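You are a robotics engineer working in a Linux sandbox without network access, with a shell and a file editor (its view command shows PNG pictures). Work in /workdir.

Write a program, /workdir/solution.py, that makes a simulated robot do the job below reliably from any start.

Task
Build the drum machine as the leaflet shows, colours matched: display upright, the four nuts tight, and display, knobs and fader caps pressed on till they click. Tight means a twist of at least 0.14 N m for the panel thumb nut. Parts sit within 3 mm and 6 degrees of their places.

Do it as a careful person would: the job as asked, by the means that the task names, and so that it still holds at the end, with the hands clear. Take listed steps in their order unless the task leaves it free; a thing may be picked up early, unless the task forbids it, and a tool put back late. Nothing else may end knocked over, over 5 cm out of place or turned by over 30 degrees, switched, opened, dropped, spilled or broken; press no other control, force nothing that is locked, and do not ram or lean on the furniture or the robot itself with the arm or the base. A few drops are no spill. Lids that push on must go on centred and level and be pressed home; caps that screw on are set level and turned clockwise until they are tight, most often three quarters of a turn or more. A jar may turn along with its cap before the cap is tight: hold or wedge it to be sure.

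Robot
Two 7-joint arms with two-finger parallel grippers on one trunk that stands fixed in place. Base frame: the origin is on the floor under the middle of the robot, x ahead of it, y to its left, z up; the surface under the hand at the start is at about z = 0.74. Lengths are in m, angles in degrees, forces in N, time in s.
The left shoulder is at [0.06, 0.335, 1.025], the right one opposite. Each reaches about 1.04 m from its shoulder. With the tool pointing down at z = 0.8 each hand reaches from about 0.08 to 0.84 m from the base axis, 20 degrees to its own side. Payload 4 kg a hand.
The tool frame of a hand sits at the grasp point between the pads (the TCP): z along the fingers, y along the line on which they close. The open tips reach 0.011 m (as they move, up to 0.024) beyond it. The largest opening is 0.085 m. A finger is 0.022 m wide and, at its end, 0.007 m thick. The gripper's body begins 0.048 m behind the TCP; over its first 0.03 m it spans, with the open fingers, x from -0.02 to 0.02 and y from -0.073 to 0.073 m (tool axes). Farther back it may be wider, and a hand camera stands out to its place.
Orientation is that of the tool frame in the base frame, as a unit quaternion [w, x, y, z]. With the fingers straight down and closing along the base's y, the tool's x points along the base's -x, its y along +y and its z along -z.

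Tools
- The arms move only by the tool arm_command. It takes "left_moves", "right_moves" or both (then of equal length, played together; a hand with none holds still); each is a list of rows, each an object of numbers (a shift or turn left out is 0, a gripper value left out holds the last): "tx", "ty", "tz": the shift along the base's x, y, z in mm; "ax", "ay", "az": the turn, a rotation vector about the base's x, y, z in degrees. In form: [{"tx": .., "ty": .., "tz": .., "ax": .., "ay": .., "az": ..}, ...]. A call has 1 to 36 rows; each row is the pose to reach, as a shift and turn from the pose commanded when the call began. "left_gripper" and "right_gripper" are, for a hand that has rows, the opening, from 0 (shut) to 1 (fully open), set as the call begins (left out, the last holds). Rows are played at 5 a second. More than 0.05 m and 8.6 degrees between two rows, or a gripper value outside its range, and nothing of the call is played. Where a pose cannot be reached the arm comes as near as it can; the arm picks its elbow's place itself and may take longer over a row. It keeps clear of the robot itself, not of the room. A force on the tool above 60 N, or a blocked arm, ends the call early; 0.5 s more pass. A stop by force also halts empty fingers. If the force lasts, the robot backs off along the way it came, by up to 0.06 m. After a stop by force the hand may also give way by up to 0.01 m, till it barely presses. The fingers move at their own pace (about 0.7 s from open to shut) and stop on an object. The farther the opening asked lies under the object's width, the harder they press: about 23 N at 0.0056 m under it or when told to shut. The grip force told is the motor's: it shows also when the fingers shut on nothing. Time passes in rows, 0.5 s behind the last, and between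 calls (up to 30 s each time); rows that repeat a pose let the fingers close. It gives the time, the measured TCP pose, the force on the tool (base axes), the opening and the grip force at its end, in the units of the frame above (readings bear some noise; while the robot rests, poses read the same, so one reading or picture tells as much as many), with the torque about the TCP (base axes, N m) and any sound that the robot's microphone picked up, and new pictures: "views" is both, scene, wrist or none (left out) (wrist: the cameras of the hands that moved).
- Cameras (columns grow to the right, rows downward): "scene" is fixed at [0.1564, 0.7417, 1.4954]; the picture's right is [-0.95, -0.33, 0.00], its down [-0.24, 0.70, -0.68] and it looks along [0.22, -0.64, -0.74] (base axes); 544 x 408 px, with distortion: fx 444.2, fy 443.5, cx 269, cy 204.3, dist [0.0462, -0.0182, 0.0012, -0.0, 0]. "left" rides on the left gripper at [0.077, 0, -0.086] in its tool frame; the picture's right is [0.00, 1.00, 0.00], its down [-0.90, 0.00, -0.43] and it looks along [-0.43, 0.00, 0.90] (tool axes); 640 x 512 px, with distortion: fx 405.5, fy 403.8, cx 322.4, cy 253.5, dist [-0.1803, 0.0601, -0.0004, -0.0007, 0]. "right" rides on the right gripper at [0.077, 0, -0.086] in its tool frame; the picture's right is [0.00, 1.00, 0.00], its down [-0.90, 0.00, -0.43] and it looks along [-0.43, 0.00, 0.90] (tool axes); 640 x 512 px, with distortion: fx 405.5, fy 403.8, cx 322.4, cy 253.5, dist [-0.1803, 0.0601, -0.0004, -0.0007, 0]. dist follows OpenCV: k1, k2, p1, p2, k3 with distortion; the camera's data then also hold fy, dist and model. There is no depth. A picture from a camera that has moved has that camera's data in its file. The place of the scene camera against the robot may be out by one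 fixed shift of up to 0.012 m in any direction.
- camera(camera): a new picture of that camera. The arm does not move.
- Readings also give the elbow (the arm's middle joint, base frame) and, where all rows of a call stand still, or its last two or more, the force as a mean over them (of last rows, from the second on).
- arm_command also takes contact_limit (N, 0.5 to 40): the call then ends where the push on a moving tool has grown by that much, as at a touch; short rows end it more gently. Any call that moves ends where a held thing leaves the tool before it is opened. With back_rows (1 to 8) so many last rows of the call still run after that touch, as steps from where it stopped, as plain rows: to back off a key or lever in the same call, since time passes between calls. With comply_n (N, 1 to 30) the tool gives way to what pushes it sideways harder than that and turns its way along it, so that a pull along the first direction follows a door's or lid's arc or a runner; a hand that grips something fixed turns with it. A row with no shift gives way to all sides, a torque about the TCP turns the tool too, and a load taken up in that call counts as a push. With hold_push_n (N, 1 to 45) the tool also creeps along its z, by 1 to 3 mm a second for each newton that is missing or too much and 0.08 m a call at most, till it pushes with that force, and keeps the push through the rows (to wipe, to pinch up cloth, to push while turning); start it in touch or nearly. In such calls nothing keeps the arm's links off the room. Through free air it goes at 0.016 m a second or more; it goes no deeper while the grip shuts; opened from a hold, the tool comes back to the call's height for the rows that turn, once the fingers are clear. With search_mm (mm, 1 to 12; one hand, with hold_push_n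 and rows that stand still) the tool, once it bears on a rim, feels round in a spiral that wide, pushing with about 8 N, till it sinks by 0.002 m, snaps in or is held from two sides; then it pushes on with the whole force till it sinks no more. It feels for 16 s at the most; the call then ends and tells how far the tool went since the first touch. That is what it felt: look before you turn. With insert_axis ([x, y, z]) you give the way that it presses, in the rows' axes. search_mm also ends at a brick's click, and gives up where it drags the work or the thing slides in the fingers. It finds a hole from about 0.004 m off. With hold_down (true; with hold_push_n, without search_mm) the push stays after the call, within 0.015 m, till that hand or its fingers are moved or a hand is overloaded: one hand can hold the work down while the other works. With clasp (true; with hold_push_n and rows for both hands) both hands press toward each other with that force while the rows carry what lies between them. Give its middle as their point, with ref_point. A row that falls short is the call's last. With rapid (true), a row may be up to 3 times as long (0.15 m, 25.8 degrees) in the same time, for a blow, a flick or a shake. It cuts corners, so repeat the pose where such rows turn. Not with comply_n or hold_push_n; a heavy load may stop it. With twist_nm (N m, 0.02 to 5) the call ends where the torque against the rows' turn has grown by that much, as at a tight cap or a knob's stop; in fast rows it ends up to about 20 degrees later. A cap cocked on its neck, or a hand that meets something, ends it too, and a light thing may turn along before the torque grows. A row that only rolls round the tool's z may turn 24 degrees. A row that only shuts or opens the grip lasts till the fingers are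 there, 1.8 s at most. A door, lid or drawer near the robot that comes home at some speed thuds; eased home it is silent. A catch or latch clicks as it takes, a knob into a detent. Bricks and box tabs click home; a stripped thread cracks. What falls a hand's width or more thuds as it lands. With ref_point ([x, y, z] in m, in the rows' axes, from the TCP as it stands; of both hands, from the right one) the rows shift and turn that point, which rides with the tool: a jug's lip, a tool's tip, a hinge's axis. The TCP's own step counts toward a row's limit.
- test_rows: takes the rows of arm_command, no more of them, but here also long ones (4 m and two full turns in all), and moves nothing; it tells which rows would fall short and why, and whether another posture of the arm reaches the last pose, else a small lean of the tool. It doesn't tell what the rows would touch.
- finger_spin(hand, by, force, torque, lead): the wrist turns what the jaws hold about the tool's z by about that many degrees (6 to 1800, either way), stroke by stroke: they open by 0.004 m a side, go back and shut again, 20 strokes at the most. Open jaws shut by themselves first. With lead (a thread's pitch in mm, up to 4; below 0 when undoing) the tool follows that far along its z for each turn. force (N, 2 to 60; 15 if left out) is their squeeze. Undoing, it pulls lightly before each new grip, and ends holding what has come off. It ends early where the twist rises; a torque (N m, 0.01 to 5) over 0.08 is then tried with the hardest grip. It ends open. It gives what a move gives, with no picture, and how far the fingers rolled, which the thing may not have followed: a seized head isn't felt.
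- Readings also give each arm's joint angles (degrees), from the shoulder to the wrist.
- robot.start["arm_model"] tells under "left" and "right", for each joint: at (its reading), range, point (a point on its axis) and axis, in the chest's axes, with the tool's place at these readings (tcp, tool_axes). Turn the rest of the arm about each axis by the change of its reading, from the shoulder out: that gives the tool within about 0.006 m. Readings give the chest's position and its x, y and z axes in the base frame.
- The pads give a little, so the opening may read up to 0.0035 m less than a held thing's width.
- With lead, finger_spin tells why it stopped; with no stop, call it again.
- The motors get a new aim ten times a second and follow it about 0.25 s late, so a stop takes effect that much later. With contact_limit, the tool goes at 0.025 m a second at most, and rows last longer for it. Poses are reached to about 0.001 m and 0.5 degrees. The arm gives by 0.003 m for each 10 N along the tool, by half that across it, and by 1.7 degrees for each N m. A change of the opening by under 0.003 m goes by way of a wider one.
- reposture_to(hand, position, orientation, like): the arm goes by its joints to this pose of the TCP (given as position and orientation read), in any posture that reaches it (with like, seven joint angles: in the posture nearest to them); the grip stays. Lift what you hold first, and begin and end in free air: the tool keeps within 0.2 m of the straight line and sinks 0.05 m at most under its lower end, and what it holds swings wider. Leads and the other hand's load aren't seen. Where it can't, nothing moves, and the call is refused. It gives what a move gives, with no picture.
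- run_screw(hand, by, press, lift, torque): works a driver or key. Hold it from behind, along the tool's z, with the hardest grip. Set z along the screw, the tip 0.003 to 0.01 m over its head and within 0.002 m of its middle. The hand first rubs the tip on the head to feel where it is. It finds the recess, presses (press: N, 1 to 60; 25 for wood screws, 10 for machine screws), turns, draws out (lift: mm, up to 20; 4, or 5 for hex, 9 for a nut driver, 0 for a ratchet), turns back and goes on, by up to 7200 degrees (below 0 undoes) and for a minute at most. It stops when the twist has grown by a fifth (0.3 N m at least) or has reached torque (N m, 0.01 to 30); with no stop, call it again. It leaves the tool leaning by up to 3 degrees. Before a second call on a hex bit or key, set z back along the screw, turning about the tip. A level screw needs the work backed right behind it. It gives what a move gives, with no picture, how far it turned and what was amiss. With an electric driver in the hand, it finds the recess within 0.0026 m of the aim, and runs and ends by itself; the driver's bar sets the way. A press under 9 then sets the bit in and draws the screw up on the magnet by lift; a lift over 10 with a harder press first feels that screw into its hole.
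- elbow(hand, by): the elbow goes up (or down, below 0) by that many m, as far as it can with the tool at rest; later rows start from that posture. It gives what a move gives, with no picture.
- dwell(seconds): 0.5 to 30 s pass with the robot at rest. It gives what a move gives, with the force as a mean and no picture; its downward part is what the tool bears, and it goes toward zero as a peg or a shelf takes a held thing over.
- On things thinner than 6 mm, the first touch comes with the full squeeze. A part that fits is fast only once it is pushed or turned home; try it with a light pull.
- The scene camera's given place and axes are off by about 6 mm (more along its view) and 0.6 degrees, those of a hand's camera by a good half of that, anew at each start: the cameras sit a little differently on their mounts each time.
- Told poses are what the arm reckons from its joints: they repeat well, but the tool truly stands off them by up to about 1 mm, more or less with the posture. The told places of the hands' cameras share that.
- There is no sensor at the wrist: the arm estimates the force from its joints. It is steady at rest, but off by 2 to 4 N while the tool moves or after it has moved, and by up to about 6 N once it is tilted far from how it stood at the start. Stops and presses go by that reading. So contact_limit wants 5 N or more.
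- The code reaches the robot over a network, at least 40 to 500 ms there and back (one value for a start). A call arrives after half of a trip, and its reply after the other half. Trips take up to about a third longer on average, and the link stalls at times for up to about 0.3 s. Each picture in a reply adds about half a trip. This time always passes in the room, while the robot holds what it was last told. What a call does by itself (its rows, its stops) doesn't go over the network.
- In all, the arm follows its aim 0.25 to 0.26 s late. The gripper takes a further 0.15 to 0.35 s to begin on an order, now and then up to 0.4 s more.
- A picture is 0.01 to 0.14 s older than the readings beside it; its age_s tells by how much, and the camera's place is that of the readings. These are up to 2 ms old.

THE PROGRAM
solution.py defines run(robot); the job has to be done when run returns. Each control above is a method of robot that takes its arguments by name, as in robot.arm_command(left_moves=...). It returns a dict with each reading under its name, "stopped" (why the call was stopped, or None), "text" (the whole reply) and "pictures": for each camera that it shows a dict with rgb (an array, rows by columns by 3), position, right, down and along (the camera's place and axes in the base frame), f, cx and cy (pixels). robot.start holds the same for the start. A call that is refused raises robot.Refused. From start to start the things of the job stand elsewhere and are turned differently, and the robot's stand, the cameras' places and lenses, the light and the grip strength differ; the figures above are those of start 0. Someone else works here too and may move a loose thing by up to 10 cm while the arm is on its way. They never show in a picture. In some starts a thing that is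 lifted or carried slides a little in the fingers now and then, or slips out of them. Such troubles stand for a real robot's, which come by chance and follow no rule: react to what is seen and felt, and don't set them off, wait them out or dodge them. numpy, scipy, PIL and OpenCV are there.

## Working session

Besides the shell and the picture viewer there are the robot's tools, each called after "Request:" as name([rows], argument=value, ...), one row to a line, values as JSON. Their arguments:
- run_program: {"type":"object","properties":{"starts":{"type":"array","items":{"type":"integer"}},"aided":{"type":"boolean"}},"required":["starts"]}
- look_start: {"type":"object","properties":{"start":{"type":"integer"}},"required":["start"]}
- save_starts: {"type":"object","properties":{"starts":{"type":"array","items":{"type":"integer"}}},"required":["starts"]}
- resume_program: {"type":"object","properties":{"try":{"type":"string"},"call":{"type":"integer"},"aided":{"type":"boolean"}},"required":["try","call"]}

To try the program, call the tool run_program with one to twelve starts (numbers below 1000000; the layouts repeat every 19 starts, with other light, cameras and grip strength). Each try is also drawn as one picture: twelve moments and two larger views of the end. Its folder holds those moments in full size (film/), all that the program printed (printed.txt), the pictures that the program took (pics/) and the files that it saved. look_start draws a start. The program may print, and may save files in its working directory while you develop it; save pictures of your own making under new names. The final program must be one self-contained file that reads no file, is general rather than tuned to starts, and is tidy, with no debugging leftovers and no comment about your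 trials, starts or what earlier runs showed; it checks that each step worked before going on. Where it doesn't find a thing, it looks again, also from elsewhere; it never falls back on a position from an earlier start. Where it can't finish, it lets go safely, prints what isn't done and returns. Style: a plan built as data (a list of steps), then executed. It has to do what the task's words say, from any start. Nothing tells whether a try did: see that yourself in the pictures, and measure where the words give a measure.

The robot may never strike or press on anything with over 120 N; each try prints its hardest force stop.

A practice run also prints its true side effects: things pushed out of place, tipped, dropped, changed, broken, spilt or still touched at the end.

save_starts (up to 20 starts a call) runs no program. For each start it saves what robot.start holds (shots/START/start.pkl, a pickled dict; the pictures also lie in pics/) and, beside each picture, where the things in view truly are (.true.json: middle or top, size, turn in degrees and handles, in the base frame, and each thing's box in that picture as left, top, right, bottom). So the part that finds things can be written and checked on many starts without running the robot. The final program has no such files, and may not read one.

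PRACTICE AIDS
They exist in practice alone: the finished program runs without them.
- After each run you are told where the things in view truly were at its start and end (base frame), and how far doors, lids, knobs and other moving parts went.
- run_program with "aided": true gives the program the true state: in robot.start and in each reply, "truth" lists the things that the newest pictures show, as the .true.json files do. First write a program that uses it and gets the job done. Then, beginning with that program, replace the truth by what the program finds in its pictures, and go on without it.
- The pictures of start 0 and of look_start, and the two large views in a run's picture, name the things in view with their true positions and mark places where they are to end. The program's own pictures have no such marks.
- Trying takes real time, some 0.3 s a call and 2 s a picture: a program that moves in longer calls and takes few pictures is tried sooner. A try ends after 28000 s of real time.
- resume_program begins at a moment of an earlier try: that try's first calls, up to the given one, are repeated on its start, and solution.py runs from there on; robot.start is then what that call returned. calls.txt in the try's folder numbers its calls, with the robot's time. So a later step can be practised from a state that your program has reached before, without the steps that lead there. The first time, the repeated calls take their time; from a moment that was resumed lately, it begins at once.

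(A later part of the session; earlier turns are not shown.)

```bash
cd /workdir; cat src/40_bench.py src/42_recognise.py src/45_relief.py
```

```text
# ---------------------------------------------------------------- what is known of the bench

AREA = np.array([[0.10, -0.75], [1.00, 0.85]])
WIDE_FIT = (14, 10, 7, 5, 3, 2, 1.5)


def lattice(low, high, step):
    """Points (rows along x, columns along y) that cover a rectangle, at height 0."""
    xs, ys = (np.arange(a, b, step) for a, b in zip(low, high))
    return np.stack(np.broadcast_arrays(xs[:, None], ys[None], 0.0), -1)


def disc(diameter):
    return cv2.getStructuringElement(cv2.MORPH_ELLIPSE, (int(diameter) | 1,) * 2)


def cleaned(mask, close=1, trim=1):
    mask = cv2.morphologyEx(mask.astype(np.uint8), cv2.MORPH_CLOSE, disc(close))
    return cv2.morphologyEx(mask, cv2.MORPH_OPEN, disc(trim)) > 0


def patches(mask):
    """The connected patches of a mask, the largest first."""
    count, names, stats, _ = cv2.connectedComponentsWithStats(mask.astype(np.uint8), connectivity=4)
    return [names == k for k in 1 + np.argsort(-stats[1:, cv2.CC_STAT_AREA])]


def tally(points, readings):
    """For each point, in how many pictures it has each label."""
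    votes = np.zeros(points.shape[:-1] + (len(LABELS),), np.float32)
    for labels in readings:
        votes += labels[..., None] == LABELS
    votes[..., UNSEEN] = 0.1
    return votes


def rectangle(points, z):
    """The pose (x along the long side, pointing to the robot's right) and the sides of the rectangle round the points."""
    corners = cv2.boxPoints(cv2.minAreaRect((points[:, :2] / MM).astype(np.float32))) * MM
    long, short = sorted((corners[1] - corners[0], corners[2] - corners[1]), key=lambda side: -side @ side)
    yaw = np.degrees(np.arctan2(long[1], long[0])) % 180 - 180
    return frame(turn(Z, yaw), (*corners.mean(0), z)), np.linalg.norm([long, short], axis=1)


class Bench:
    STEP = 0.003

    def __init__(self):
        self.table = 0.74
        self.mat, self.ends, self.clutter = None, None, None
        self.large, self.rests, self.parts = {}, {}, []

    def overview(self, views):
        points = lattice(*AREA, self.STEP) + Z * (self.table + 0.008)
        return points, tally(points, (view.labels_at(points) for view in views))

    def find_table(self, views):
        """Finds the mat, the table's edges, and where other large things stand on the table."""
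        points, votes = self.overview(views)
        labels = votes.argmax(-1)
        found = patches(cleaned(labels == BLUE_MAT, 1, 2))
        if not found:
            raise Setback("the mat is not in sight")
        pose, _ = rectangle(points[found[0]], self.table + MAT_HEIGHT)
        self.mat = Thing(MAT, track(views, MAT.shape, pose, WIDE_FIT[1:], FLAT)[0])
        inside = carry(inverse(self.mat.pose), points)[..., :2]
        half = MAT.size[:2] / 2
        self.ends = np.zeros((2, 2))
        for axis, (side, sign) in itertools.product((0, 1), enumerate((-1, 1))):
            beyond = sign * inside[..., axis] - half[axis]
            band = (np.abs(inside[..., 1 - axis]) < half[1 - axis]) & (beyond > 0.006) & (labels != UNSEEN)
            strip = (beyond[band] / self.STEP).astype(int)
            bare = np.flatnonzero(np.bincount(strip, labels[band] == BLACK, 1) > 0.6 * np.bincount(strip, None, 1))
            self.ends[side, axis] = sign * (half[axis] + (bare[0] * self.STEP if len(bare) else 1.0))
        other = (votes[..., WOOD] < 0.5 * votes.sum(-1)) & self.on_table(points, 0.01) & ~self.mat.spans(points, 0.012)
        self.clutter = cleaned(cleaned(other, 1, 3), 7, 17)

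    def on_table(self, points, margin=0.0):
        inside = carry(inverse(self.mat.pose), points)[..., :2]
        return ((inside > self.ends[0] + margin) & (inside < self.ends[1] - margin)).all(-1)

    def is_cluttered(self, points):
        cells = np.clip(((points[..., :2] - AREA[0]) / self.STEP).round().astype(int), 0, np.array(self.clutter.shape) - 1)
        return self.clutter[cells[..., 0], cells[..., 1]]

    def find_large(self, kind, views):
        """Finds case, board or panel by colour and size, and by its edges how it lies."""
        points, votes = self.overview(views)
        mask = (votes[..., kind.colours].sum(-1) > 0.4 * votes.sum(-1)) & self.on_table(points, 0.005) & self.mat.spans(points, 0.1)
        thing = self.large.get(kind)
        if kind is CASE:
            z, yaws, stiffness = self.mat.pose[2, 3], (0,), FLAT
        else:
            z, yaws, stiffness = thing.pose[2, 3] if thing else self.mat.pose[2, 3] + 0.015, (0, 180), FREE
        starts = [thing.pose] if thing else []
        for patch in patches(cleaned(mask, 13 if kind is PANEL else 5, 13))[:3]:
            pose, sides = rectangle(points[patch], z)
            if np.abs(sides - kind.size[:2]).max() < 0.06:
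                starts += [pose @ frame(turn(Z, yaw), (x, y, 0)) for x, y, yaw in itertools.product((0, -0.007, 0.007), (0, -0.007, 0.007), yaws)]
        best, score = None, 0.33
        for pose in starts:
            view = max(views, key=lambda view: view.shows(carry(pose, kind.shape.points[::20])).sum())
            if score < 0.6:
                fit = track([view], kind.shape, pose, WIDE_FIT[1:], stiffness, self.fitted_on(kind))
                best, score = fit if fit[1] > score else (best, score)
        if best is None:
            raise Setback(f"the {kind.name} is not in sight")
        if thing is None:
            self.large[kind] = Thing(kind, best)
            self.rests.update({kind: Thing(RAILS[kind], level(best))} if kind in RAILS else {})
        elif kind is CASE and gap(best, thing.pose)[1] > 90:
            self.relocate(thing, best @ frame(turn(Z, 180)))
        else:
            self.relocate(thing, level(best) if thing.fitted else best)

    def known(self, without=None):
        return [thing for thing in [*self.large.values(), *self.parts] if thing.kind and thing is not without]

    def near(self, part):
        """The known things that may stand before this part in a picture."""
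        return [thing for thing in self.known(part) if thing.kind not in RAILS and thing.spans(part.place, 0.04)]

    def fitted_on(self, kind):
        return [part for part in self.parts if part.fitted and kind is not CASE]

    @property
    def assembly(self):
        """The case and what has been fitted to it."""
        return [thing for thing in self.known() if thing.fitted or thing.kind is CASE]

    @property
    def deck(self):
        """The uppermost of case, board and panel in the assembly."""
        return max((thing for thing in self.assembly if thing.kind not in SMALL_KINDS), key=lambda thing: thing.pose[2, 3])

    @property
    def ceiling(self):
        """The height of the tallest thing on the mat."""
        return max([self.table + 0.053] + [carry(thing.pose, thing.kind.shape.corners)[:, 2].max() for thing in self.assembly])

    def relocate(self, thing, pose):
        """Gives the thing a new pose; what is joined to it goes along."""
        change = pose @ inverse(thing.pose)
        for other in self.assembly if thing in self.assembly else [thing]:
            other.pose = change @ other.pose

    def floor(self, points, margin=0.0):
        """The height of the flat thing that a small part would lie on at these points."""
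        heights = np.where(self.mat.spans(points, margin), self.mat.pose[2, 3], self.table)
        for thing in self.large.values():
            heights = np.where(thing.spans(points, margin), np.maximum(heights, thing.pose[2, 3]), heights)
        return heights

    def evidence(self, view, points, without=None):
        """The labels at these points, with all plain ground as BLUE_MAT and all that is accounted for as UNSEEN."""
        flat = points.reshape(-1, 3)
        labels = view.labels_at(flat)

        def sunk(points, z):
            return points + (points - view.eye) * ((z - points[:, 2]) / (points[:, 2] - view.eye[2]))[:, None]

        labels[labels == WOOD] = BLUE_MAT
        labels[(labels <= BLACK) & ~self.on_table(sunk(flat, self.table), 0.002)] = UNSEEN
        for thing in self.known(without):
            index = np.flatnonzero((labels != BLUE_MAT) & (labels != UNSEEN) & thing.spans(flat, 0.05))
            here, shape = flat[index], thing.kind.shape
            ground = sunk(here, self.floor(here) + 0.0003)
            if thing.kind in RAILS:
                plain = np.isin(labels[index], thing.kind.colours + (OTHER,))
                labels[index[plain & thing.covers(sunk(here, self.table), view.eye)]] = BLUE_MAT
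                covered = thing.covers(sunk(here, thing.pose[2, 3] - 0.0004), view.eye, shape.solids[1:] + shape.marks)
                covered &= thing.pose[2, 3] > ground[:, 2] - 0.004
                covered |= thing.covers(ground, view.eye, shape.solids[1:])
            else:
                covered = thing.covers(ground, view.eye)
            if thing.kind is CASE:
                covered &= np.isin(labels[index], CASE.colours + (CREAM,)) | thing.spans(here, -0.005)
            labels[index[covered]] = UNSEEN
        return labels.reshape(points.shape[:-1])

    def spot_parts(self, views, low, high, step):
        """Notes each patch of colour in this rectangle that nothing known accounts for."""
        points = lattice(low, high, step)
        points[..., 2] = self.floor(points) + 0.009
        votes = tally(points, (self.evidence(view, points) for view in views))
        seen = votes[..., OTHER:].sum(-1)
        raised = (votes[..., BLUE_MAT] < 0.5 * seen) & self.on_table(points, -0.008) & ~self.is_cluttered(points)
        raised &= self.mat.spans(points, 0.16)
        colours = np.where(votes[..., RED:].sum(-1) >= 0.3 * seen, RED + votes[..., RED:].argmax(-1), BLACK)

        def judged(part):
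            cell = tuple(((part.place[:2] - low) / step).round().astype(int))
            return all(5 <= k < size - 5 for k, size in zip(cell, seen.shape)) and seen[cell] > 0

        self.parts = [part for part in self.parts if part.kind or not judged(part)]
        for colour in range(BLACK, BLUE + 1):
            for patch in patches(cleaned(raised & (colours == colour), 0.002 / step, 0.007 / step)):
                breadth = np.sqrt(patch.sum()) * step
                share = votes[patch][:, colour].sum() / seen[patch].sum()
                part = Thing(None, shift(*points[patch].mean(0)), colour, breadth)
                long, short = rectangle(points[patch], 0)[1]
                if 0.009 < breadth < 0.07 and long < 3 * short and share > 0.2 and judged(part):
                    self.parts.append(part)


# ---------------------------------------------------------------- telling what a small part is, and how it lies

@cache
def attitudes(kind):
    """Rotations spread over all the ways in which a part can lie."""
    spins = [0] if kind.turns is None else range(0, min(180, 360 // len(kind.turns)), 15)
    found = []
    for slope in np.linspace(0, 180, 9)[:9 if kind in (PAD, NUT) else 5]:
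        for bearing in np.linspace(0, 360, max(1, round(16 * np.sin(np.radians(slope)))), endpoint=False):
            found += [turn(Z, bearing) @ turn(Y, slope) @ turn(Z, spin) for spin in spins]
    return np.array(found)


def lookalikes(kind, pose):
    """The poses in which the part fills about the same room."""
    turns = {PAD: [], NUT: [(X, 180)], KNOB: [(X, 180)], CAP: [(X, 180)],
             DISPLAY: [(X, 180), (Y, 180), (Z, 180), (X, 90), (X, -90), (Y + Z, 180), (Y - Z, 180)]}[kind]
    return [pose] + [pose @ shift(*kind.middle) @ frame(turn(*about)) @ shift(*-kind.middle) for about in turns]


def signs_seen(views, kind, pose):
    """From -1 to 1: how well the marks on the part's top and underside agree with this pose."""
    agreement, weights = 0.0, 0.3
    for view, sign in itertools.product(views, kind.signs):
        inner, outer = (carry(pose, at_height(patch, sign.z)) for patch in (sign.inner, sign.outer))
        facing = unit(view.eye - inner.mean(0)) @ pose[:3, 2] * (1 if sign.z else -1)
        if facing > 0.2 and view.shows(np.r_[inner, outer]).all():
            tint, light = view.balanced
            image = np.ascontiguousarray(tint[..., 0]) if sign.redness else light
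            first, second = (view.sample(image, view.project(points)[None]).mean() for points in (inner, outer))
            share = (first - second) / sign.contrast if sign.contrast else 1 - abs(first - second) / (0.15 if sign.redness else 0.4)
            agreement += facing * (2 * np.clip(share, 0, 1) - 1)
            weights += facing
    return agreement / weights


class Sighting:
    """What a few close pictures show round one place, each laid out on the level plane through it."""
    STEP, HALF = 0.001, 0.042

    def __init__(self, bench, views, part):
        self.bench, self.views, self.place = bench, views, part.place
        self.low = self.place[:2] - self.HALF
        points = lattice(self.low, self.place[:2] + self.HALF, self.STEP) + Z * self.place[2]
        self.labels = [bench.evidence(view, points, part) for view in views]
        self.lights = [view.sample(view.balanced[1], view.project(points)) for view in views]
        self.neighbours = bench.near(part)
        self.core = np.linalg.norm(points - self.place, axis=-1) < 0.012

    def colours(self):
        """The colours that fill a fair share of the place."""
        counts = np.bincount(np.concatenate([labels[self.core] for labels in self.labels]), minlength=len(LABELS))
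        return [colour for colour in range(BLACK, BLUE + 1) if counts[colour] > 0.12 * counts[OTHER:].sum()]

    def votes(self, kind, colour):
        """For each picture, how much each cell speaks for or against being that part."""
        worth = np.full(len(LABELS), -0.6, np.float32)
        worth[[UNSEEN, OTHER, CREAM, BLUE_MAT]] = 0, 0.1, -0.1, -1
        worth[{NUT: [ORANGE], DISPLAY: [RED, ORANGE]}.get(kind, [BLACK])] = 0.1 if kind in (NUT, DISPLAY) else -0.2
        worth[colour] = 1
        votes = [worth[labels] for labels in self.labels]
        if colour == BLACK:
            for cells, labels, light in zip(votes, self.labels, self.lights):
                cells[labels == BLUE_MAT] = np.clip((-0.8 - light[labels == BLUE_MAT]) / 0.35, -1, 0.6)
        return votes

    def support(self, votes, corners):
        """The votes within the outline of each of these sets of corners."""
        totals = np.zeros(len(corners))
        for view, cells in zip(self.views, votes):
            rays = corners - view.eye
            flat = view.eye[:2] + rays[..., :2] * (self.place[2] - view.eye[2]) / rays[..., 2:]
            for k, points in enumerate((16 * (flat - self.low)[..., ::-1] / self.STEP).astype(np.int32)):
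                mask = cv2.fillConvexPoly(np.zeros_like(cells), cv2.convexHull(points), 1.0, shift=4)
                totals[k] += cells.ravel() @ mask.ravel()
        return totals

    def climb(self, votes, kind, centre, rot, steps):
        """Shifts and turns the part while that gains votes."""
        corners = kind.shape.corners - kind.middle
        for distance, angle in steps:
            moves = [(np.zeros(3), np.eye(3))] + [(axis * distance, np.eye(3)) for axis in (X, Y, Z, -X, -Y, -Z)]
            moves += [(np.zeros(3), turn(axis, angle)) for axis in (X, Y, Z, -X, -Y, -Z) if angle]
            for _ in range(8):
                totals = self.support(votes, np.array([corners @ (spin @ rot).T + centre + way for way, spin in moves]))
                way, spin = moves[totals.argmax()]
                centre, rot = centre + way, spin @ rot
                if not totals.argmax():
                    break
        return totals.max(), centre, rot

    def outlines(self, kind, colour):
        """A few poses in which the part's outline fits the patch of this colour, with their votes."""
        votes, corners = self.votes(kind, colour), kind.shape.corners - kind.middle
        rots, centre = attitudes(kind), self.place
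        some = rots[::1 if kind.turns is None else 5]
        for distance in (0.003, 0.0015):
            rot = some[self.support(votes, corners @ some.transpose(0, 2, 1) + centre).argmax()]
            centre = self.climb(votes, kind, centre, rot, ((distance, 0),))[1]
        totals = self.support(votes, corners @ rots.transpose(0, 2, 1) + centre)
        upright = np.argmax(np.where(rots[:, 2, 2] > 0.99, totals, -np.inf))
        chosen = []
        for k in [upright, *np.argsort(-totals)]:
            if len(chosen) < 4 and all(abs(rots[k][:, 2] @ rots[other][:, 2]) < 0.8 for other in chosen):
                chosen.append(k)
        found = [self.climb(votes, kind, centre, rots[k], ((0.0015, 10), (0.0007, 5))) for k in chosen]
        found.append(self.climb(votes, kind, centre, rots[upright], ((0.0007, 0),)))
        return [(total, kind, colour, frame(rot, at - rot @ kind.middle)) for total, at, rot in found]

    def judge(self, kind, colour, pose, most):
        """Fits the edges from this pose on; gives a merit and the part."""
        pose, edges = track(self.views, kind.shape, pose, (5, 3, 2, 1.5), FREE, self.neighbours)
        corners = carry(pose, kind.shape.corners)
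        filled = self.support(self.votes(kind, colour), corners[None])[0] / most
        sunk = (self.bench.floor(corners, -0.003) - corners[:, 2]).max()
        afloat = (corners[:, 2] - self.bench.floor(corners, 0.003)).min()
        merit = filled + edges + 0.25 * signs_seen(self.views, kind, pose) - np.clip((max(sunk, afloat) - 0.0012) / 0.008, 0, 0.35)
        return merit, edges, Thing(kind, pose, colour)

    def verdicts(self):
        guesses = [guess for colour in self.colours() for kind in SMALL_KINDS if colour in kind.colours for guess in self.outlines(kind, colour)]
        most = max((guess[0] for guess in guesses), default=0)
        verdicts, tried = [], []
        for total, kind, colour, guess in sorted(guesses, key=lambda guess: -guess[0]):
            for pose in lookalikes(kind, guess) if total > max(0.8 * most, 60 * len(self.views)) else ():
                if not any(kind is other and alike(kind, pose, earlier, 0.002, 9) for other, earlier in tried):
                    tried.append((kind, pose))
                    verdicts.append(self.judge(kind, colour, pose, most))
        return sorted(verdicts, key=lambda verdict: -verdict[0])

    def recognise(self):
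        """The small part that explains the pictures best, or None; and whether that is beyond doubt."""
        verdicts = self.verdicts()
        if not verdicts:
            return None, True
        merit, edges, part = verdicts[0]
        if merit < 1.1 or edges < 0.24:
            return None, False
        rivals = [other for other, _, rival in verdicts if rival.kind is not part.kind or not alike(part.kind, part.pose, rival.pose, 0.003, 12)]
        part.pose, part.breadth = squared_up(part.kind, part.pose), np.sqrt(part.kind.size[:2].prod())
        return part, edges > 0.35 and merit - max(rivals, default=0) > 0.15


def squared_up(kind, pose):
    """The pose set level if it nearly is; a round part is also turned so that its x is level."""
    if tilt(pose) < 7:
        rot = level(pose)[:3, :3]
    elif kind.turns is None:
        across = unit(np.cross(Z, pose[:3, 2]))
        rot = np.c_[across, np.cross(pose[:3, 2], across), pose[:3, 2]]
    else:
        rot = pose[:3, :3]
    return frame(rot, carry(pose, kind.middle) - rot @ kind.middle)


def alike(kind, a, b, distance, angle):
    """Whether two poses of a part differ by no more than this, its symmetry aside."""
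    if kind.turns is None:
        off = tilt(inverse(a) @ b)
    else:
        off = min(gap(a @ frame(turn(Z, spin)), b)[1] for spin in kind.turns)
    return off < angle and np.linalg.norm(carry(a, kind.middle) - carry(b, kind.middle)) < distance


# ---------------------------------------------------------------- room for the hand

class Relief:
    """The height of all that is known, seen from above, with a cell for each mm."""

    def __init__(self, bench, without=None, reserved=()):
        size = tuple(((AREA[1] - AREA[0]) / MM).round().astype(int)[::-1])
        slope = 2 * bench.STEP * cv2.distanceTransform(bench.clutter.astype(np.uint8), cv2.DIST_L2, 3)
        self.heights = bench.table + cv2.resize(np.where(bench.clutter, np.minimum(0.02 + slope, 0.3), 0), size).astype(np.float32)
        things = [bench.mat, *bench.rests.values(), *bench.known(without), *reserved]
        bodies = [carry(thing.pose, solid.corners) for thing in things for solid in thing.kind.shape.solids]
        for part in bench.parts:
            if part.kind is None and part is not without:
                bodies.append(at_height(circle(1.3 * part.breadth / MM + 4), 14) + part.place)
        for corners in sorted(bodies, key=lambda corners: corners[:, 2].max()):
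            outline = cv2.convexHull((16 * (corners[:, 1::-1] - AREA[0, ::-1]) / MM).astype(np.int32))
            cv2.fillConvexPoly(self.heights, outline, float(corners[:, 2].max()), shift=4)
        self.close, self.wide = cv2.dilate(self.heights, disc(3)), cv2.dilate(self.heights, disc(15))

    def under(self, points, heights):
        cells = np.clip(((points[..., :2] - AREA[0]) / MM).round().astype(int), 0, np.array(heights.shape) - 1)
        return heights[cells[..., 0], cells[..., 1]]

    def clearance(self, tool, width):
        """How far the hand stays over everything at this pose and opening."""
        fingers, body = (carry(tool, points) for points in finger_skins(round(width / MM)))
        return min((fingers[:, 2] - self.under(fingers, self.close)).min(), (body[:, 2] - self.under(body, self.wide)).min() - 0.004)
```

```bash
cd /workdir; cat src/50_arm.py src/60_rig.py
```

```text
# ---------------------------------------------------------------- the arms

DOWN = np.diag([-1.0, 1.0, -1.0])
EASY_POSTURE = np.array([0.0, 30, -15, 90, 0, 60, 0])
FELL_SHORT = "the arm fell short"


def downward(pos, yaw=0.0, pitch=0.0):
    """A tool pose that points down. At yaw 0 the camera is on the robot's side; a pitch lowers it."""
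    return frame(turn(Z, yaw) @ turn(Y, -pitch) @ DOWN, pos)


class Arm:
    def __init__(self, robot, name):
        self.robot, self.name = robot, name
        self.side = 1 if name == "left" else -1
        start, model = robot.start, robot.start["arm_model"][name]
        chest = frame(np.array(start["chest axes"]).T, start["chest position"])
        self.zero, self.limits = np.array(model["at"]), np.array(model["range"])
        self.pivots, self.axes = carry(chest, model["point"]), unit(model["axis"]) @ chest[:3, :3].T
        self.home = chest @ frame(Rotation.from_matrix(np.array(model["tool_axes"]).T).as_matrix(), model["tcp"])
        self.shoulder, self.length = self.pivots[1], np.linalg.norm(self.home[:3, 3] - self.pivots[5])
        self.solved, self.snaps = {}, 0
        self.read(start)
        self.aim, self.steady = self.pose, 3
        self.mount = inverse(self.pose) @ camera_frame(start["pictures"][name])
        self.mount_error, self.cast = np.eye(4), np.zeros(2)

    def read(self, reply):
        w, x, y, z = reply[f"{self.name}_orientation"]
        self.pose = frame(Rotation.from_quat([x, y, z, w]).as_matrix(), reply[f"{self.name}_position"])
        self.joints = np.array(reply[f"{self.name}_joint angles"])
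        self.force = np.array(reply[f"{self.name}_contact_force"])
        self.width = reply[f"{self.name}_grip_width"]
        self.snaps += any(line.startswith("heard") and ("snap" in line or "click" in line) for line in reply["text"].splitlines())
        self.reply = reply

    def call(self, control, **arguments):
        try:
            self.read(getattr(self.robot, control)(**arguments))
        except self.robot.Refused as refusal:
            raise Setback(f"{control} was refused: {refusal}") from None

    def chain(self, joints):
        """The tool's pose, and each joint's pivot and axis, at these joint angles."""
        total, pivots, axes = np.eye(4), [], []
        for pivot, axis, angle in zip(self.pivots, self.axes, np.radians(joints - self.zero)):
            pivots.append(carry(total, pivot))
            axes.append(total[:3, :3] @ axis)
            rot = cv2.Rodrigues(axis * angle)[0]
            total = total @ frame(rot, pivot - rot @ pivot)
        return total @ self.home, np.array(pivots), np.array(axes)

    def wrist(self, pose):
        return pose[:3, 3] - pose[:3, 2] * self.length

    def stretch(self, pose):
        return np.linalg.norm(self.wrist(pose) - self.shoulder)

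    def reaches(self, pose):
        """Whether the wrist is neither too far from the shoulder, nor too near to it or to the trunk."""
        x, y, _ = self.wrist(pose)
        return 0.262 < self.stretch(pose) < 0.722 and (x > 0.16 or y * self.side > 0.5)

    def facing(self, point):
        """The yaw that puts the camera on the far side of this point, with the wrist in the middle of its range."""
        return np.degrees(np.arctan2(point[1] - self.shoulder[1], point[0] - self.shoulder[0])) + 180

    def at_ease(self, pose):
        """The pose shifted, on its level, away from the ends of the arm's reach."""
        way = self.wrist(pose) - self.shoulder
        radius, most = np.linalg.norm(way[:2]), np.sqrt(max(0.12, 0.70 ** 2 - way[2] ** 2))
        return shift(*way[:2] * (np.clip(radius, 0.29, most) / radius - 1)) @ pose

    def solve(self, tip, axis):
        """Joint angles with the elbow up that put the TCP and the tool's z there, and the pose that they give."""
        joints = EASY_POSTURE.copy()
        for count in range(60):
            tool, pivots, axes = self.chain(joints)
            error = np.r_[tip - tool[:3, 3], 0.3 * np.cross(tool[:3, 2], axis)]
            if np.linalg.norm(error) < 3e-4 and count > 8:
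                return joints, tool
            swing = axes - np.outer(axes @ tool[:3, 2], tool[:3, 2])
            slopes = np.c_[np.cross(axes, tool[:3, 3] - pivots), 0.3 * swing][:6].T
            solver = slopes.T @ np.linalg.inv(slopes @ slopes.T + 1e-5 * np.eye(6))
            wish = np.radians(EASY_POSTURE - joints)[:6] * [0, 0, 0.5, 0, 0.05, 0] * (count < 12)
            step = solver @ (error - slopes @ wish) + wish
            joints[:6] += np.degrees(step / max(1, np.abs(step).max() / 0.35))
        return None

    def posture(self, pose):
        """Joint angles that reach the pose well within the limits, or None."""
        if not self.reaches(pose):
            return None
        key = tuple((pose[:3, 2:] * [100, 250]).round().ravel())
        if key not in self.solved:
            self.solved[key] = self.solve(pose[:3, 3], pose[:3, 2])
        if self.solved[key] is None:
            return None
        joints, tool = self.solved[key]
        joints = np.r_[joints[:6], self.side * heading(inverse(tool) @ pose)]
        margins = np.array([4, 4, 4, 4, 4, 4, 14])
        return joints if ((joints > self.limits[:, 0] + margins) & (joints < self.limits[:, 1] - margins)).all() else None

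    @staticmethod
    def is_plain(joints):
        """Whether the elbow is up and the wrist well bent, so that straight moves go smoothly."""
        return joints[1] < 85 and abs(joints[2]) < 100 and abs(joints[4]) < 70 and joints[5] > 12

    def vantage(self, point, distance, yaw, pitch=0.0):
        """The tool pose from which the point shows in the upper, free part of the picture."""
        pose = downward((0, 0, 0), yaw, pitch)
        return shift(*(point - carry(pose @ self.mount, unit([0, -0.2, 1]) * distance))) @ pose

    def swing_to(self, pose, joints):
        """Goes to the pose by the joints, in the posture nearest to these."""
        x, y, z, w = Rotation.from_matrix(pose[:3, :3]).as_quat()
        self.call("reposture_to", hand=self.name, position=pose[:3, 3].tolist(), orientation=[w, x, y, z], like=joints.tolist())
        self.aim, self.steady = self.pose, 1

    def route(self, start, end, joints):
        """Poses between these two that turn the way round for which the wrist has room; `joints` is the last posture."""
        roll = self.side * (joints[6] - self.joints[6])
        unrolled = end @ frame(turn(Z, -roll))

        def between(share):
            return blend(start, unrolled, share) @ frame(turn(Z, roll * share))

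        count = int(max(gap(start, end)[0] / 0.045, 20 * gap(start, between(0.05))[1] / 8)) + 1
        return [between(k / count) for k in range(count + 1)]

    def path(self, poses, stride):
        path, last = [], self.aim
        for pose in poses:
            distance, angle = gap(last, pose)
            only_roll = distance < 5e-4 and last[:3, 2] @ pose[:3, 2] > 1 - 1e-7
            count = int(max(1, np.ceil(distance / stride), np.ceil(angle / (22 if only_roll else 8.4))))
            path += [blend(last, pose, (k + 1) / count) for k in range(count)]
            last = pose
        return path

    def rows(self, path):
        rows, last = [], np.zeros(3)
        for pose in path:
            spin = turn_vector(pose[:3, :3] @ self.aim[:3, :3].T)
            last = min(spin, spin - 360 * unit(spin), key=lambda option: np.linalg.norm(option - last))
            rows.append(dict(zip(("tx", "ty", "tz", "ax", "ay", "az"), np.r_[(pose[:3, 3] - self.aim[:3, 3]) / MM, last].tolist())))
        return rows

    def go(self, *poses, width=None, stride=0.048, look=False, **options):
        """Moves through the poses; gives the reason for a stop, or None."""
        path, stop = self.path(poses or [self.aim], stride), None
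        while path and not stop:
            part, path = path[:36], path[36:]
            order = {f"{self.name}_moves": self.rows(part)}
            if width is not None:
                order[f"{self.name}_gripper"] = float(np.clip(width / STROKE, 0, 1))
            if look and not path:
                order["views"] = "wrist"
            self.call("arm_command", **order, **options)
            stop = self.follow(part[-1], "hold_push_n" in options)
        return stop

    def follow(self, wanted, pressing):
        """Keeps track of the commanded pose, round which the readings scatter; gives the reason for a stop, or None."""
        distance, angle = gap(wanted, self.pose)
        stop = self.reply["stopped"] or (FELL_SHORT if not pressing and (distance > 0.009 or angle > 4) else None)
        if stop or pressing:
            self.aim, self.steady = self.pose, 0
        elif np.linalg.norm(self.force) > 7:
            self.aim = wanted
        else:
            self.steady = 1 if distance > 0.002 or angle > 1 else min(self.steady + 1, 6)
            self.aim = nudge(wanted, twist_of(inverse(wanted) @ self.pose) / self.steady)
        return stop

    def move(self, *poses, **options):
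        """Moves through free air."""
        stop = self.go(*poses, **options)
        if stop:
            raise Setback(stop)

    def view(self):
        return View(self.reply["pictures"][self.name], self)

    def look(self, pose, **options):
        """Moves to the pose, comes to rest and takes a picture."""
        self.move(pose, pose, pose, look=True, **options)
        return self.view()

    def spin(self, by, force, torque):
        """Screws on what lies between the jaws; tells whether the twist rose to the torque."""
        self.call("finger_spin", hand=self.name, by=by, force=force, torque=torque, lead=THREAD_PITCH)
        self.aim, self.steady = self.pose, 0
        return "twist" in (self.reply["stopped"] or "")


# ---------------------------------------------------------------- getting about, and looking

class Rig:
    """Both arms at the bench. One works at a time; the other waits at its side."""

    def __init__(self, robot):
        self.bench = Bench()
        self.arms = [Arm(robot, name) for name in HANDS]
        self.parked, self.decoys, self.overview = set(), [], []

    def raised(self, pose, extra=0.0):
        """The pose raised till the hand and what it holds clear everything on the mat."""
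        lowest = min(carry(pose, points)[:, 2].min() for points in finger_skins(20))
        return shift(z=max(0.0, self.bench.ceiling + 0.02 + extra - lowest)) @ pose

    def overhead(self, arm, pose, extra=0.0):
        """The pose raised, and drawn back from the leaflet and from the ends of the arm's reach."""
        pose = self.raised(pose, extra)
        if self.bench.mat and pose[2, 3] < self.bench.table + 0.28:
            farthest = max(pose[0, 3], arm.wrist(pose)[0] - 0.05)
            pose = shift(x=min(0.0, self.bench.mat.pose[0, 3] + 0.10 - farthest)) @ pose
        return arm.at_ease(pose)

    def travel(self, arm, pose, **options):
        """Takes the hand up, over everything, and straight down to the pose."""
        joints = arm.posture(pose)
        if joints is None:
            raise Setback("the place is out of reach")
        ending = [self.raised(pose)] * 2 + [blend(self.raised(pose), pose, 0.6)] + [pose] * 3
        if arm.is_plain(arm.joints) and arm.is_plain(joints):
            way = arm.route(self.overhead(arm, arm.aim), self.overhead(arm, pose), joints)
            stop = arm.go(self.raised(arm.aim), *(self.overhead(arm, step) for step in way), *ending, **options)
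            if stop is None:
                return
            if stop != FELL_SHORT:
                raise Setback(stop)
        stop = arm.go(self.raised(arm.aim), self.overhead(arm, arm.aim, 0.06))
        if stop not in (None, FELL_SHORT):
            raise Setback(stop)
        arm.swing_to(self.overhead(arm, pose, 0.06), joints)
        arm.move(*ending, **options)

    def park(self, arm):
        if arm not in self.parked:
            self.travel(arm, downward((0.30, 0.58 * arm.side, self.bench.table + 0.29), 180 + 45 * arm.side))
            self.parked.add(arm)

    def look_from(self, arm, pose, width=None):
        """Takes this hand to the pose, with the other out of the way, and gives its picture."""
        for other in self.arms:
            if other is not arm:
                self.park(other)
        self.parked.discard(arm)
        self.travel(arm, pose, width=width, look=True)
        return arm.view()

    def arms_for(self, *points):
        """The arms, the best one for working at these points first."""
        def strain(arm):
            stretches = np.array([arm.stretch(downward(point + Z * 0.03)) for point in points])
            return 100 * np.maximum(np.abs(stretches - 0.485) - 0.215, 0).sum() + 0.5 * (arm in self.parked) + stretches.mean()
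        return sorted(self.arms, key=strain)

    def outlooks(self, point, distance, rolls, arms):
        """An arm, and poses of it that differ by a roll of the wrist and show the point from as many sides."""
        relief = Relief(self.bench)
        for lean, arm, extra in itertools.product((0, -10, 10, -20, 20, -30, 30, -40), arms, (0, 0.02, 0.04, 0.07)):
            middle = downward(point, arm.facing(point), lean) @ shift(z=-distance - extra)
            sense = 1 if arm.side * arm.joints[6] * rolls[0] > 0 else -1
            poses = [middle @ frame(turn(Z, sense * roll)) for roll in rolls]
            if all(arm.posture(pose) is not None and relief.clearance(pose, STROKE) > 0.012 for pose in poses):
                return arm, poses
        raise Setback("no hand can look at that place")

    def look_round(self, point, distance, rolls, arms):
        """Pictures of the point from several sides, each taken when it is asked for."""
        arm, poses = self.outlooks(point, distance, rolls, arms)
        yield self.look_from(arm, poses[0], STROKE)
        for pose in poses[1:]:
            yield arm.look(pose)

    def survey(self, offset=(0.0, 0.0)):
        """Takes pictures of the whole working area from high up, and finds the large things in them."""
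        self.overview = []
        for arm in sorted(self.arms, key=lambda arm: arm in self.parked):
            views = []
            for x, y in ((0.66, 0.14), (0.36, 0.14), (0.36, 0.43), (0.66, 0.43)):
                point = np.array([x + offset[0], arm.side * y + offset[1], self.bench.table])
                views.append(self.look_from(arm, arm.at_ease(arm.vantage(point, 0.43, 180, 0 if x < 0.5 else -20)), STROKE))
            arm.cast = find_cast(views)
            self.overview += views
        self.bench.find_table(self.overview)
        for kind in (BOARD, PANEL, CASE):
            thing = self.bench.large.get(kind)
            if thing not in self.bench.assembly or thing is self.bench.deck:
                self.bench.find_large(kind, self.overview)

    def take_stock(self):
        """Notes where small parts lie in the pictures of the last survey."""
        for view in self.overview:
            view.refresh()
        self.bench.find_table(self.overview)
        self.bench.find_large(self.bench.deck.kind, self.overview)
        self.bench.spot_parts(self.overview, *AREA, 0.002)

    def tune_camera(self, hand):
        """Calibrates that hand's camera on the board or the panel, whichever lies nearer."""
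        arm = self.arms[HANDS.index(hand)]
        thing = min((self.bench.large[kind] for kind in RAILS), key=lambda thing: np.linalg.norm(thing.place - arm.shoulder))
        point, views = thing.pose[:3, 3], []
        for roll, distance, pitch in ((-135, 0.14, 0), (-70, 0.12, 15), (0, 0.09, -12), (70, 0.10, 0), (135, 0.13, 15)):
            poses = [downward(point, arm.facing(point), lean) @ frame(turn(Z, roll) @ turn(Y, -pitch)) @ shift(z=-distance)
                     for lean in (0, -10, -20, -30)]
            views += [self.look_from(arm, pose, STROKE) for pose in [pose for pose in poses if arm.posture(pose) is not None][:1]]
        fits = [track([view], thing.kind.shape, thing.pose, (28, 20) + WIDE_FIT) for view in views]
        good = [(view, pose) for view, (pose, score) in zip(views, fits) if score > 0.45]
        if len(good) < 3 or max(gap(pose, good[0][1])[0] for _, pose in good) > 0.02:
            self.survey()
            raise Setback(f"the {thing.kind.name} is not where it was")
        thing.pose = calibrate(arm, [view for view, _ in good], thing.kind.shape, [pose for _, pose in good])
        self.bench.rests[thing.kind].pose = level(thing.pose)

    def measure(self, thing, arms):
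        """Looks at a large thing from opposite sides, to learn just where it is now."""
        for again in (False, True):
            views = list(self.look_round(thing.pose[:3, 3], 0.13, (-90, 0, 90), arms))
            flat = thing in self.bench.assembly
            cover = self.bench.fitted_on(thing.kind) + [other for other in self.bench.large.values() if other.pose[2, 3] > thing.pose[2, 3]]
            pose, score = track(views, thing.kind.shape, thing.pose, WIDE_FIT, LEVEL if flat else FREE, cover)
            if score > 0.38:
                return self.bench.relocate(thing, pose)
            if not again:
                self.survey()
        raise Setback(f"the {thing.kind.name} cannot be made out")

    def search_near(self, point):
        """Looks for small parts round a place where one was moved or dropped."""
        views = list(self.look_round(np.r_[point[:2], self.bench.table], 0.24, (-90, 0, 90), self.arms_for(point)))
        self.bench.spot_parts(views, point[:2] - 0.17, point[:2] + 0.17, 0.0015)

    def study(self, patch, arms):
        """Looks closely at a patch of colour. Gives the part that lies there, which is then known, or None."""
        views, place = [], patch.place
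        self.decoys.append(place)
        for view in self.look_round(place, 0.055, (-60, 60, 150), arms):
            views.append(view)
            if len(views) > 1:
                part, sure = Sighting(self.bench, views, patch).recognise()
                if sure:
                    break
        self.bench.parts.remove(patch)
        if part:
            self.decoys.pop()
            self.bench.parts = [other for other in self.bench.parts if other.fitted or np.linalg.norm(other.place - part.place) > 0.01]
            self.bench.parts.append(part)
        self.bench.spot_parts(views, place[:2] - 0.06, place[:2] + 0.06, 0.0012)
        if part is None and sure:
            self.decoys.pop()
            self.search_near(place)
            self.decoys.append(place)
        return part

    def candidates(self, kind, colour, goal, leeway):
        """The loose parts and patches that may be such a part, the likeliest and nearest first."""
        def unlikeness(part):
            if part.kind:
                return -1 if part.kind is kind and part.colour == colour else np.inf
            if any(np.linalg.norm(part.place - decoy) < 0.006 for decoy in self.decoys):
                return np.inf
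            return 3 * abs(np.log(part.breadth / np.sqrt(kind.size[:2].prod()))) + 2 * (part.colour != colour)

        parts = [part for part in self.bench.parts if not part.fitted and unlikeness(part) < leeway]
        return sorted(parts, key=lambda part: unlikeness(part) + np.linalg.norm(part.place - goal))

    def find(self, kind, colour, goal):
        """A loose part of this kind and colour, looked at closely. Looks again, and from elsewhere, till there is one."""
        for leeway, offset in ((1.3, None), (3.0, None), (3.0, (0.0, 0.0)), (6.0, (0.03, -0.06))):
            if offset:
                self.survey(offset)
                self.take_stock()
                self.decoys.clear()
            for _ in range(10):
                parts = self.candidates(kind, colour, goal, leeway)
                if not parts:
                    break
                if parts[0].kind:
                    return parts[0]
                self.study(parts[0], self.arms_for(parts[0].place, goal))
        raise Setback(f"no {kind.name} of that colour is in sight")

    def lettering(self, case):
        """Whether the wall that is the front one in this pose of the case bears the name."""
        first, last, y, z = NAME_ON_CASE
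        wall = carry(case, at_height(np.c_[np.arange(first, last, 0.5), np.full(2 * (last - first), y)], z))
        before = wall.mean(0) - 0.05 * case[:3, 1]
        for view in self.look_round(before, 0.075, (-130, -40, 40, 130), self.arms_for(before)):
            if unit(view.eye - wall.mean(0)) @ -case[:3, 1] > 0.3 and view.shows(wall).mean() > 0.7:
                light = view.sample(view.balanced[1], view.project(wall[view.shows(wall)])[None])[0]
                return np.median(np.ptp(np.lib.stride_tricks.sliding_window_view(light, 14), axis=1)) > 0.22
        raise Setback("the wall of the case cannot be seen")
```

```bash
cd /workdir; cat dev/devkit.py dev/dk.py dev/t_rec.py dev/exp9.py dev/exp8.py
```

```text
# ---- dev helpers
import pickle, time as _time
_n=[0]
def keep(view,name):
    p=view.arm.reply['pictures'][view.arm.name]
    pickle.dump(dict(p,hand=view.arm.name,mount=view.arm.mount,fix=view.arm.mount_error,cast=view.arm.cast,width=view.arm.width,time=view.arm.reply.get('time'),truth=view.arm.reply.get('truth')),open(name+'.pkl','wb'))
    cv2.imwrite(name+'.png',view.rgb[:,:,::-1]); return view
def say(tag,arm):
    r=arm.reply; known=('left_','right_','chest','time','left joints','right joints')
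    extra=[l for l in r['text'].split('\n') if not l.startswith(known)]
    print(f"[{r.get('time')}] {tag}: p",np.round(arm.pose[:3,3],4),'hd',round(heading(arm.pose@frame(DOWN)),2),'tilt',round(180-tilt(arm.pose),2),'F',arm.force,'T',r[arm.name+'_ft_torque'],'w',arm.width,r[arm.name+'_finger_force'],extra or '')
def ps(T): return f"{np.round(T[:3,3]*1000,2)} hd {heading(T):.2f} tilt {tilt(T):.2f}"

_look=Arm.look
def _keeping_look(self,*poses,**o):
    v=_look(self,*poses,**o); v.raw=dict(self.reply['pictures'][self.name],hand=self.name,mount=self.mount,width=self.width,time=self.reply.get('time'),truth=self.reply.get('truth')); return v
Arm.look=_keeping_look
def save(v,name):
    pickle.dump(dict(v.raw,fix=v.arm.mount_error,cast=v.arm.cast),open(name+'.pkl','wb')); cv2.imwrite(name+'.png',v.rgb[:,:,::-1]); return v

class Timed:
    def __init__(s,robot): s._r=robot; s.start=robot.start; s.Refused=robot.Refused; s.log=[]; s.t0=_time.time()
    def __getattr__(s,n):
        f=getattr(s._r,n)
        def g(**k):
            t=_time.time(); r=f(**k); s.log.append((n,round(t-s.t0,1),round(_time.time()-t,2),r.get('time'),len(r.get('pictures',{})))); return r
        return g
import glob,pickle,types,sys
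for _f in sorted(glob.glob('/workdir/src/[0-8]*.py')): exec(open(_f).read())
def load(path,fix=None):
    p=pickle.load(open('/workdir/runs/'+path+'.pkl','rb'))
    arm=types.SimpleNamespace(mount=p['mount'],mount_error=p['fix'] if fix is None else fix,width=p['width'],name=p['hand'],cast=p.get('cast',np.zeros(2)))
    return View(p,arm)
def ps(T): return f"{np.round(T[:3,3]*1000,2)} hd {heading(T):.2f} tilt {tilt(T):.2f}"
def draw(v,items,sc=2,box=None,gamma=1):
    im=cv2.resize((255*(v.rgb[:,:,::-1]/255.)**gamma).astype(np.uint8),None,fx=sc,fy=sc,interpolation=cv2.INTER_CUBIC)
    for shape,pose in items:
        idx,_=shape.visible(carry(inverse(pose),v.eye)); P=carry(pose,shape.points[idx])
        if not len(P): continue
        for u in v.project(P[v.shows(P)]):
            cv2.circle(im,(int(round((u[0]+.5)*sc-.5)),int(round((u[1]+.5)*sc-.5))),0 if sc<4 else 1,(255,0,255),-1)
    if box is not None:
        im=cv2.copyMakeBorder(im,200*sc,200*sc,200*sc,200*sc,0); im=im[(box[1]+200)*sc:(box[3]+200)*sc,(box[0]+200)*sc:(box[2]+200)*sc]
    return im
def around(v,p,r): u=np.clip(v.project(np.array(p)),0,[640,512]).astype(int); return (u[0]-r,u[1]-r,u[0]+r,u[1]+r)
def grid(ims,cols,path='/workdir/view/a.png'):
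    H=max(i.shape[0] for i in ims);W=max(i.shape[1] for i in ims)
    ims=[np.pad(i,((0,H-i.shape[0]),(0,W-i.shape[1]),(0,0))) for i in ims]
    while len(ims)%cols: ims.append(np.zeros_like(ims[0]))
    cv2.imwrite(path,np.vstack([np.hstack(ims[i:i+cols]) for i in range(0,len(ims),cols)]))
def fitdims(views,build,P,T,freepose=(),reaches=(3,2,1.5,1.5,1.2),cover=()):
    P=dict(P); keys=list(P)
    for reach in reaches:
        sh=build(**P); obs=[v.edges(sh,T,reach,cover) for v in views]; w=np.concatenate([o.weight for o in obs])
        from scipy.spatial import cKDTree
        idx=[cKDTree(sh.points).query(o.points)[1] if len(o.points) else np.zeros(0,int) for o in obs]
        def res(x):
            s=build(**{k:P[k]+x[i] for i,k in enumerate(keys)})
            st=np.zeros(6); st[list(freepose)]=x[len(keys):]; Q=nudge(T,st)
            return np.concatenate([((v.project(carry(Q,s.points[i]))-o.found)*o.across).sum(1) for v,i,o in zip(views,idx,obs)])
        x=robust_step(res,w,reach/3,np.r_[[1.]*len(keys),FREE[list(freepose)]])
        for i,k in enumerate(keys): P[k]+=x[i]
        st=np.zeros(6); st[list(freepose)]=x[len(keys):]; T=nudge(T,st)
    print(', '.join(f'{k}={v:.2f}' for k,v in P.items()),'|',ps(T))
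    return P,T
PAL=np.array([(90,0,90),(128,128,128),(120,90,60),(110,170,200),(235,245,245),(0,0,0),(0,0,255),(0,128,255),(0,255,255),(0,200,0),(255,0,0)],np.uint8)
def lab(v): im=PAL[v.labels]; im[~v.clear]=(90,0,90); return im
def startview(s,h):
    st=pickle.load(open(f'/workdir/shots/{s}/start.pkl','rb')); return View(st['pictures'][h],Arm(types.SimpleNamespace(start=st),h))

def loadsurvey(run):
    V=[load(f[14:-4]) for f in sorted(glob.glob(f'/workdir/runs/{run}/sv*.pkl'))]
    for h in HANDS:
        W=[v for v in V if v.arm.name==h]; c=find_cast(W)
        for v in W: v.arm.cast=c
    return V

def loadworld(run):
    V=[load(f[14:-4]) for f in sorted(glob.glob(f'/workdir/runs/{run}/sv*.pkl'))]
    w=pickle.load(open(f'/workdir/runs/{run}/world.pkl','rb'))
    b=Bench(); b.find_table(V)
    for k in (BOARD,PANEL,CASE): b.large[k]=Thing(k,w['large'][k.name])
    b.parts=[Thing(None,shift(*p),c,br) for p,c,br in w['cands']]
    W=[[load(f'{run}/p{n}_{i}') for i in range(3)] for n in range(len(b.parts))]
    return b,V,W
import sys,time; sys.path.insert(0,'/workdir/dev')
from dk import *
NAMES='- other mat wood cream black red orange yellow green blue'.split()
sub=eval(sys.argv[1]); ims=[]
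for run in sys.argv[2:]:
    b,V,W=loadworld(run)
    for n,p in enumerate(b.parts):
        vs=[W[n][i] for i in sub]
        for v in vs: v.labels
        t=time.time(); r=Sighting(b,vs,p).recognise(); t=time.time()-t
        if not r: print(n,'none'); continue
        m,e,th=r[0]
        riv=next((x for x in r if x[2].kind is not th.kind or not alike(th.kind,th.pose,x[2].pose,.003,12)),None)
        low=carry(th.pose,th.kind.shape.corners)[:,2].min()
        print(f"{n:2} {NAMES[th.colour]:6} {th.kind.name:9} m{m:.2f} e{e:.2f} s{signs_seen(vs,th.kind,th.pose):5.2f} {np.round(th.place*1e3,1)} t{tilt(th.pose):.0f} low{low*1e3:.1f} n{len(r)} {t:.1f}s",f"| {riv[2].kind.name} t{tilt(riv[2].pose):.0f} {riv[0]-m:.2f}" if riv else '')
        ims+=[draw(v,[(th.kind.shape,th.pose)],1,around(v,th.place,60),.7) for v in vs]
grid(ims,12 if len(sub)!=3 else 12)
def run(robot):
    robot=Timed(robot)
    rig=Rig(robot); b=rig.bench; L,R=rig.arms
    V=rig.survey()
    for i,v in enumerate(V): save(v,f'sv{i}')
    robot.dwell(seconds=20)
    open('timing.txt','w').write(_time.strftime('%H:%M:%S',_time.gmtime(robot.t0))+'\n'+'\n'.join(map(str,robot.log)))
def run(robot):
    rig=Rig(robot); b=rig.bench; L,R=rig.arms
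    t0=_time.process_time()
    V=rig.survey()
    for a in rig.arms: a.cast=find_cast([v for v in V if v.arm is a])
    b.find_table(V)
    b.find_large(BOARD,V,.763); b.find_large(PANEL,V,.764)
    for a,k in ((R,PANEL),(L,BOARD)):
        W,sc,fs=rig.tune_camera(a,b.large[k])
        print(a.name,round(sc,2),np.round(fs,2),np.round(twist_of(a.mount_error)*[1e3,1e3,1e3,57.3,57.3,57.3],2),ps(b.large[k].pose))
        for i,v in enumerate(W): save(v,f'cal_{a.name}{i}')
    for v in V: v.__dict__.pop('clear',None); v.__dict__.pop('balanced',None); v.__dict__.pop('labels',None)
    for i,v in enumerate(V): save(v,f'sv{i}')
    b.find_table(V)
    print('case',b.find_large(CASE,V,.7487),ps(b.large[CASE].pose))
    b.spot_parts(V,AREA[0],AREA[1],.002)
    print(len(b.parts),'cands; cpu',_time.process_time()-t0)
    parts=sorted(b.parts,key=lambda p:-p.place[1])
    log=[]
    for n,p in enumerate(parts):
        try:
            W=rig.look_round(p.place,.05,(-120,0,120))
            for i,v in enumerate(W): save(v,f'p{n}_{i}')
        except Exception as e: print('cand',n,np.round(p.place,3),repr(e))
        log.append((p.place,p.colour,p.breadth))
    pickle.dump(dict(cands=log,large={k.name:t.pose for k,t in b.large.items()}),open('world.pkl','wb'))
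    for a in rig.arms: rig.park(a)
    print('time',L.reply['time'],R.reply['time'])
```

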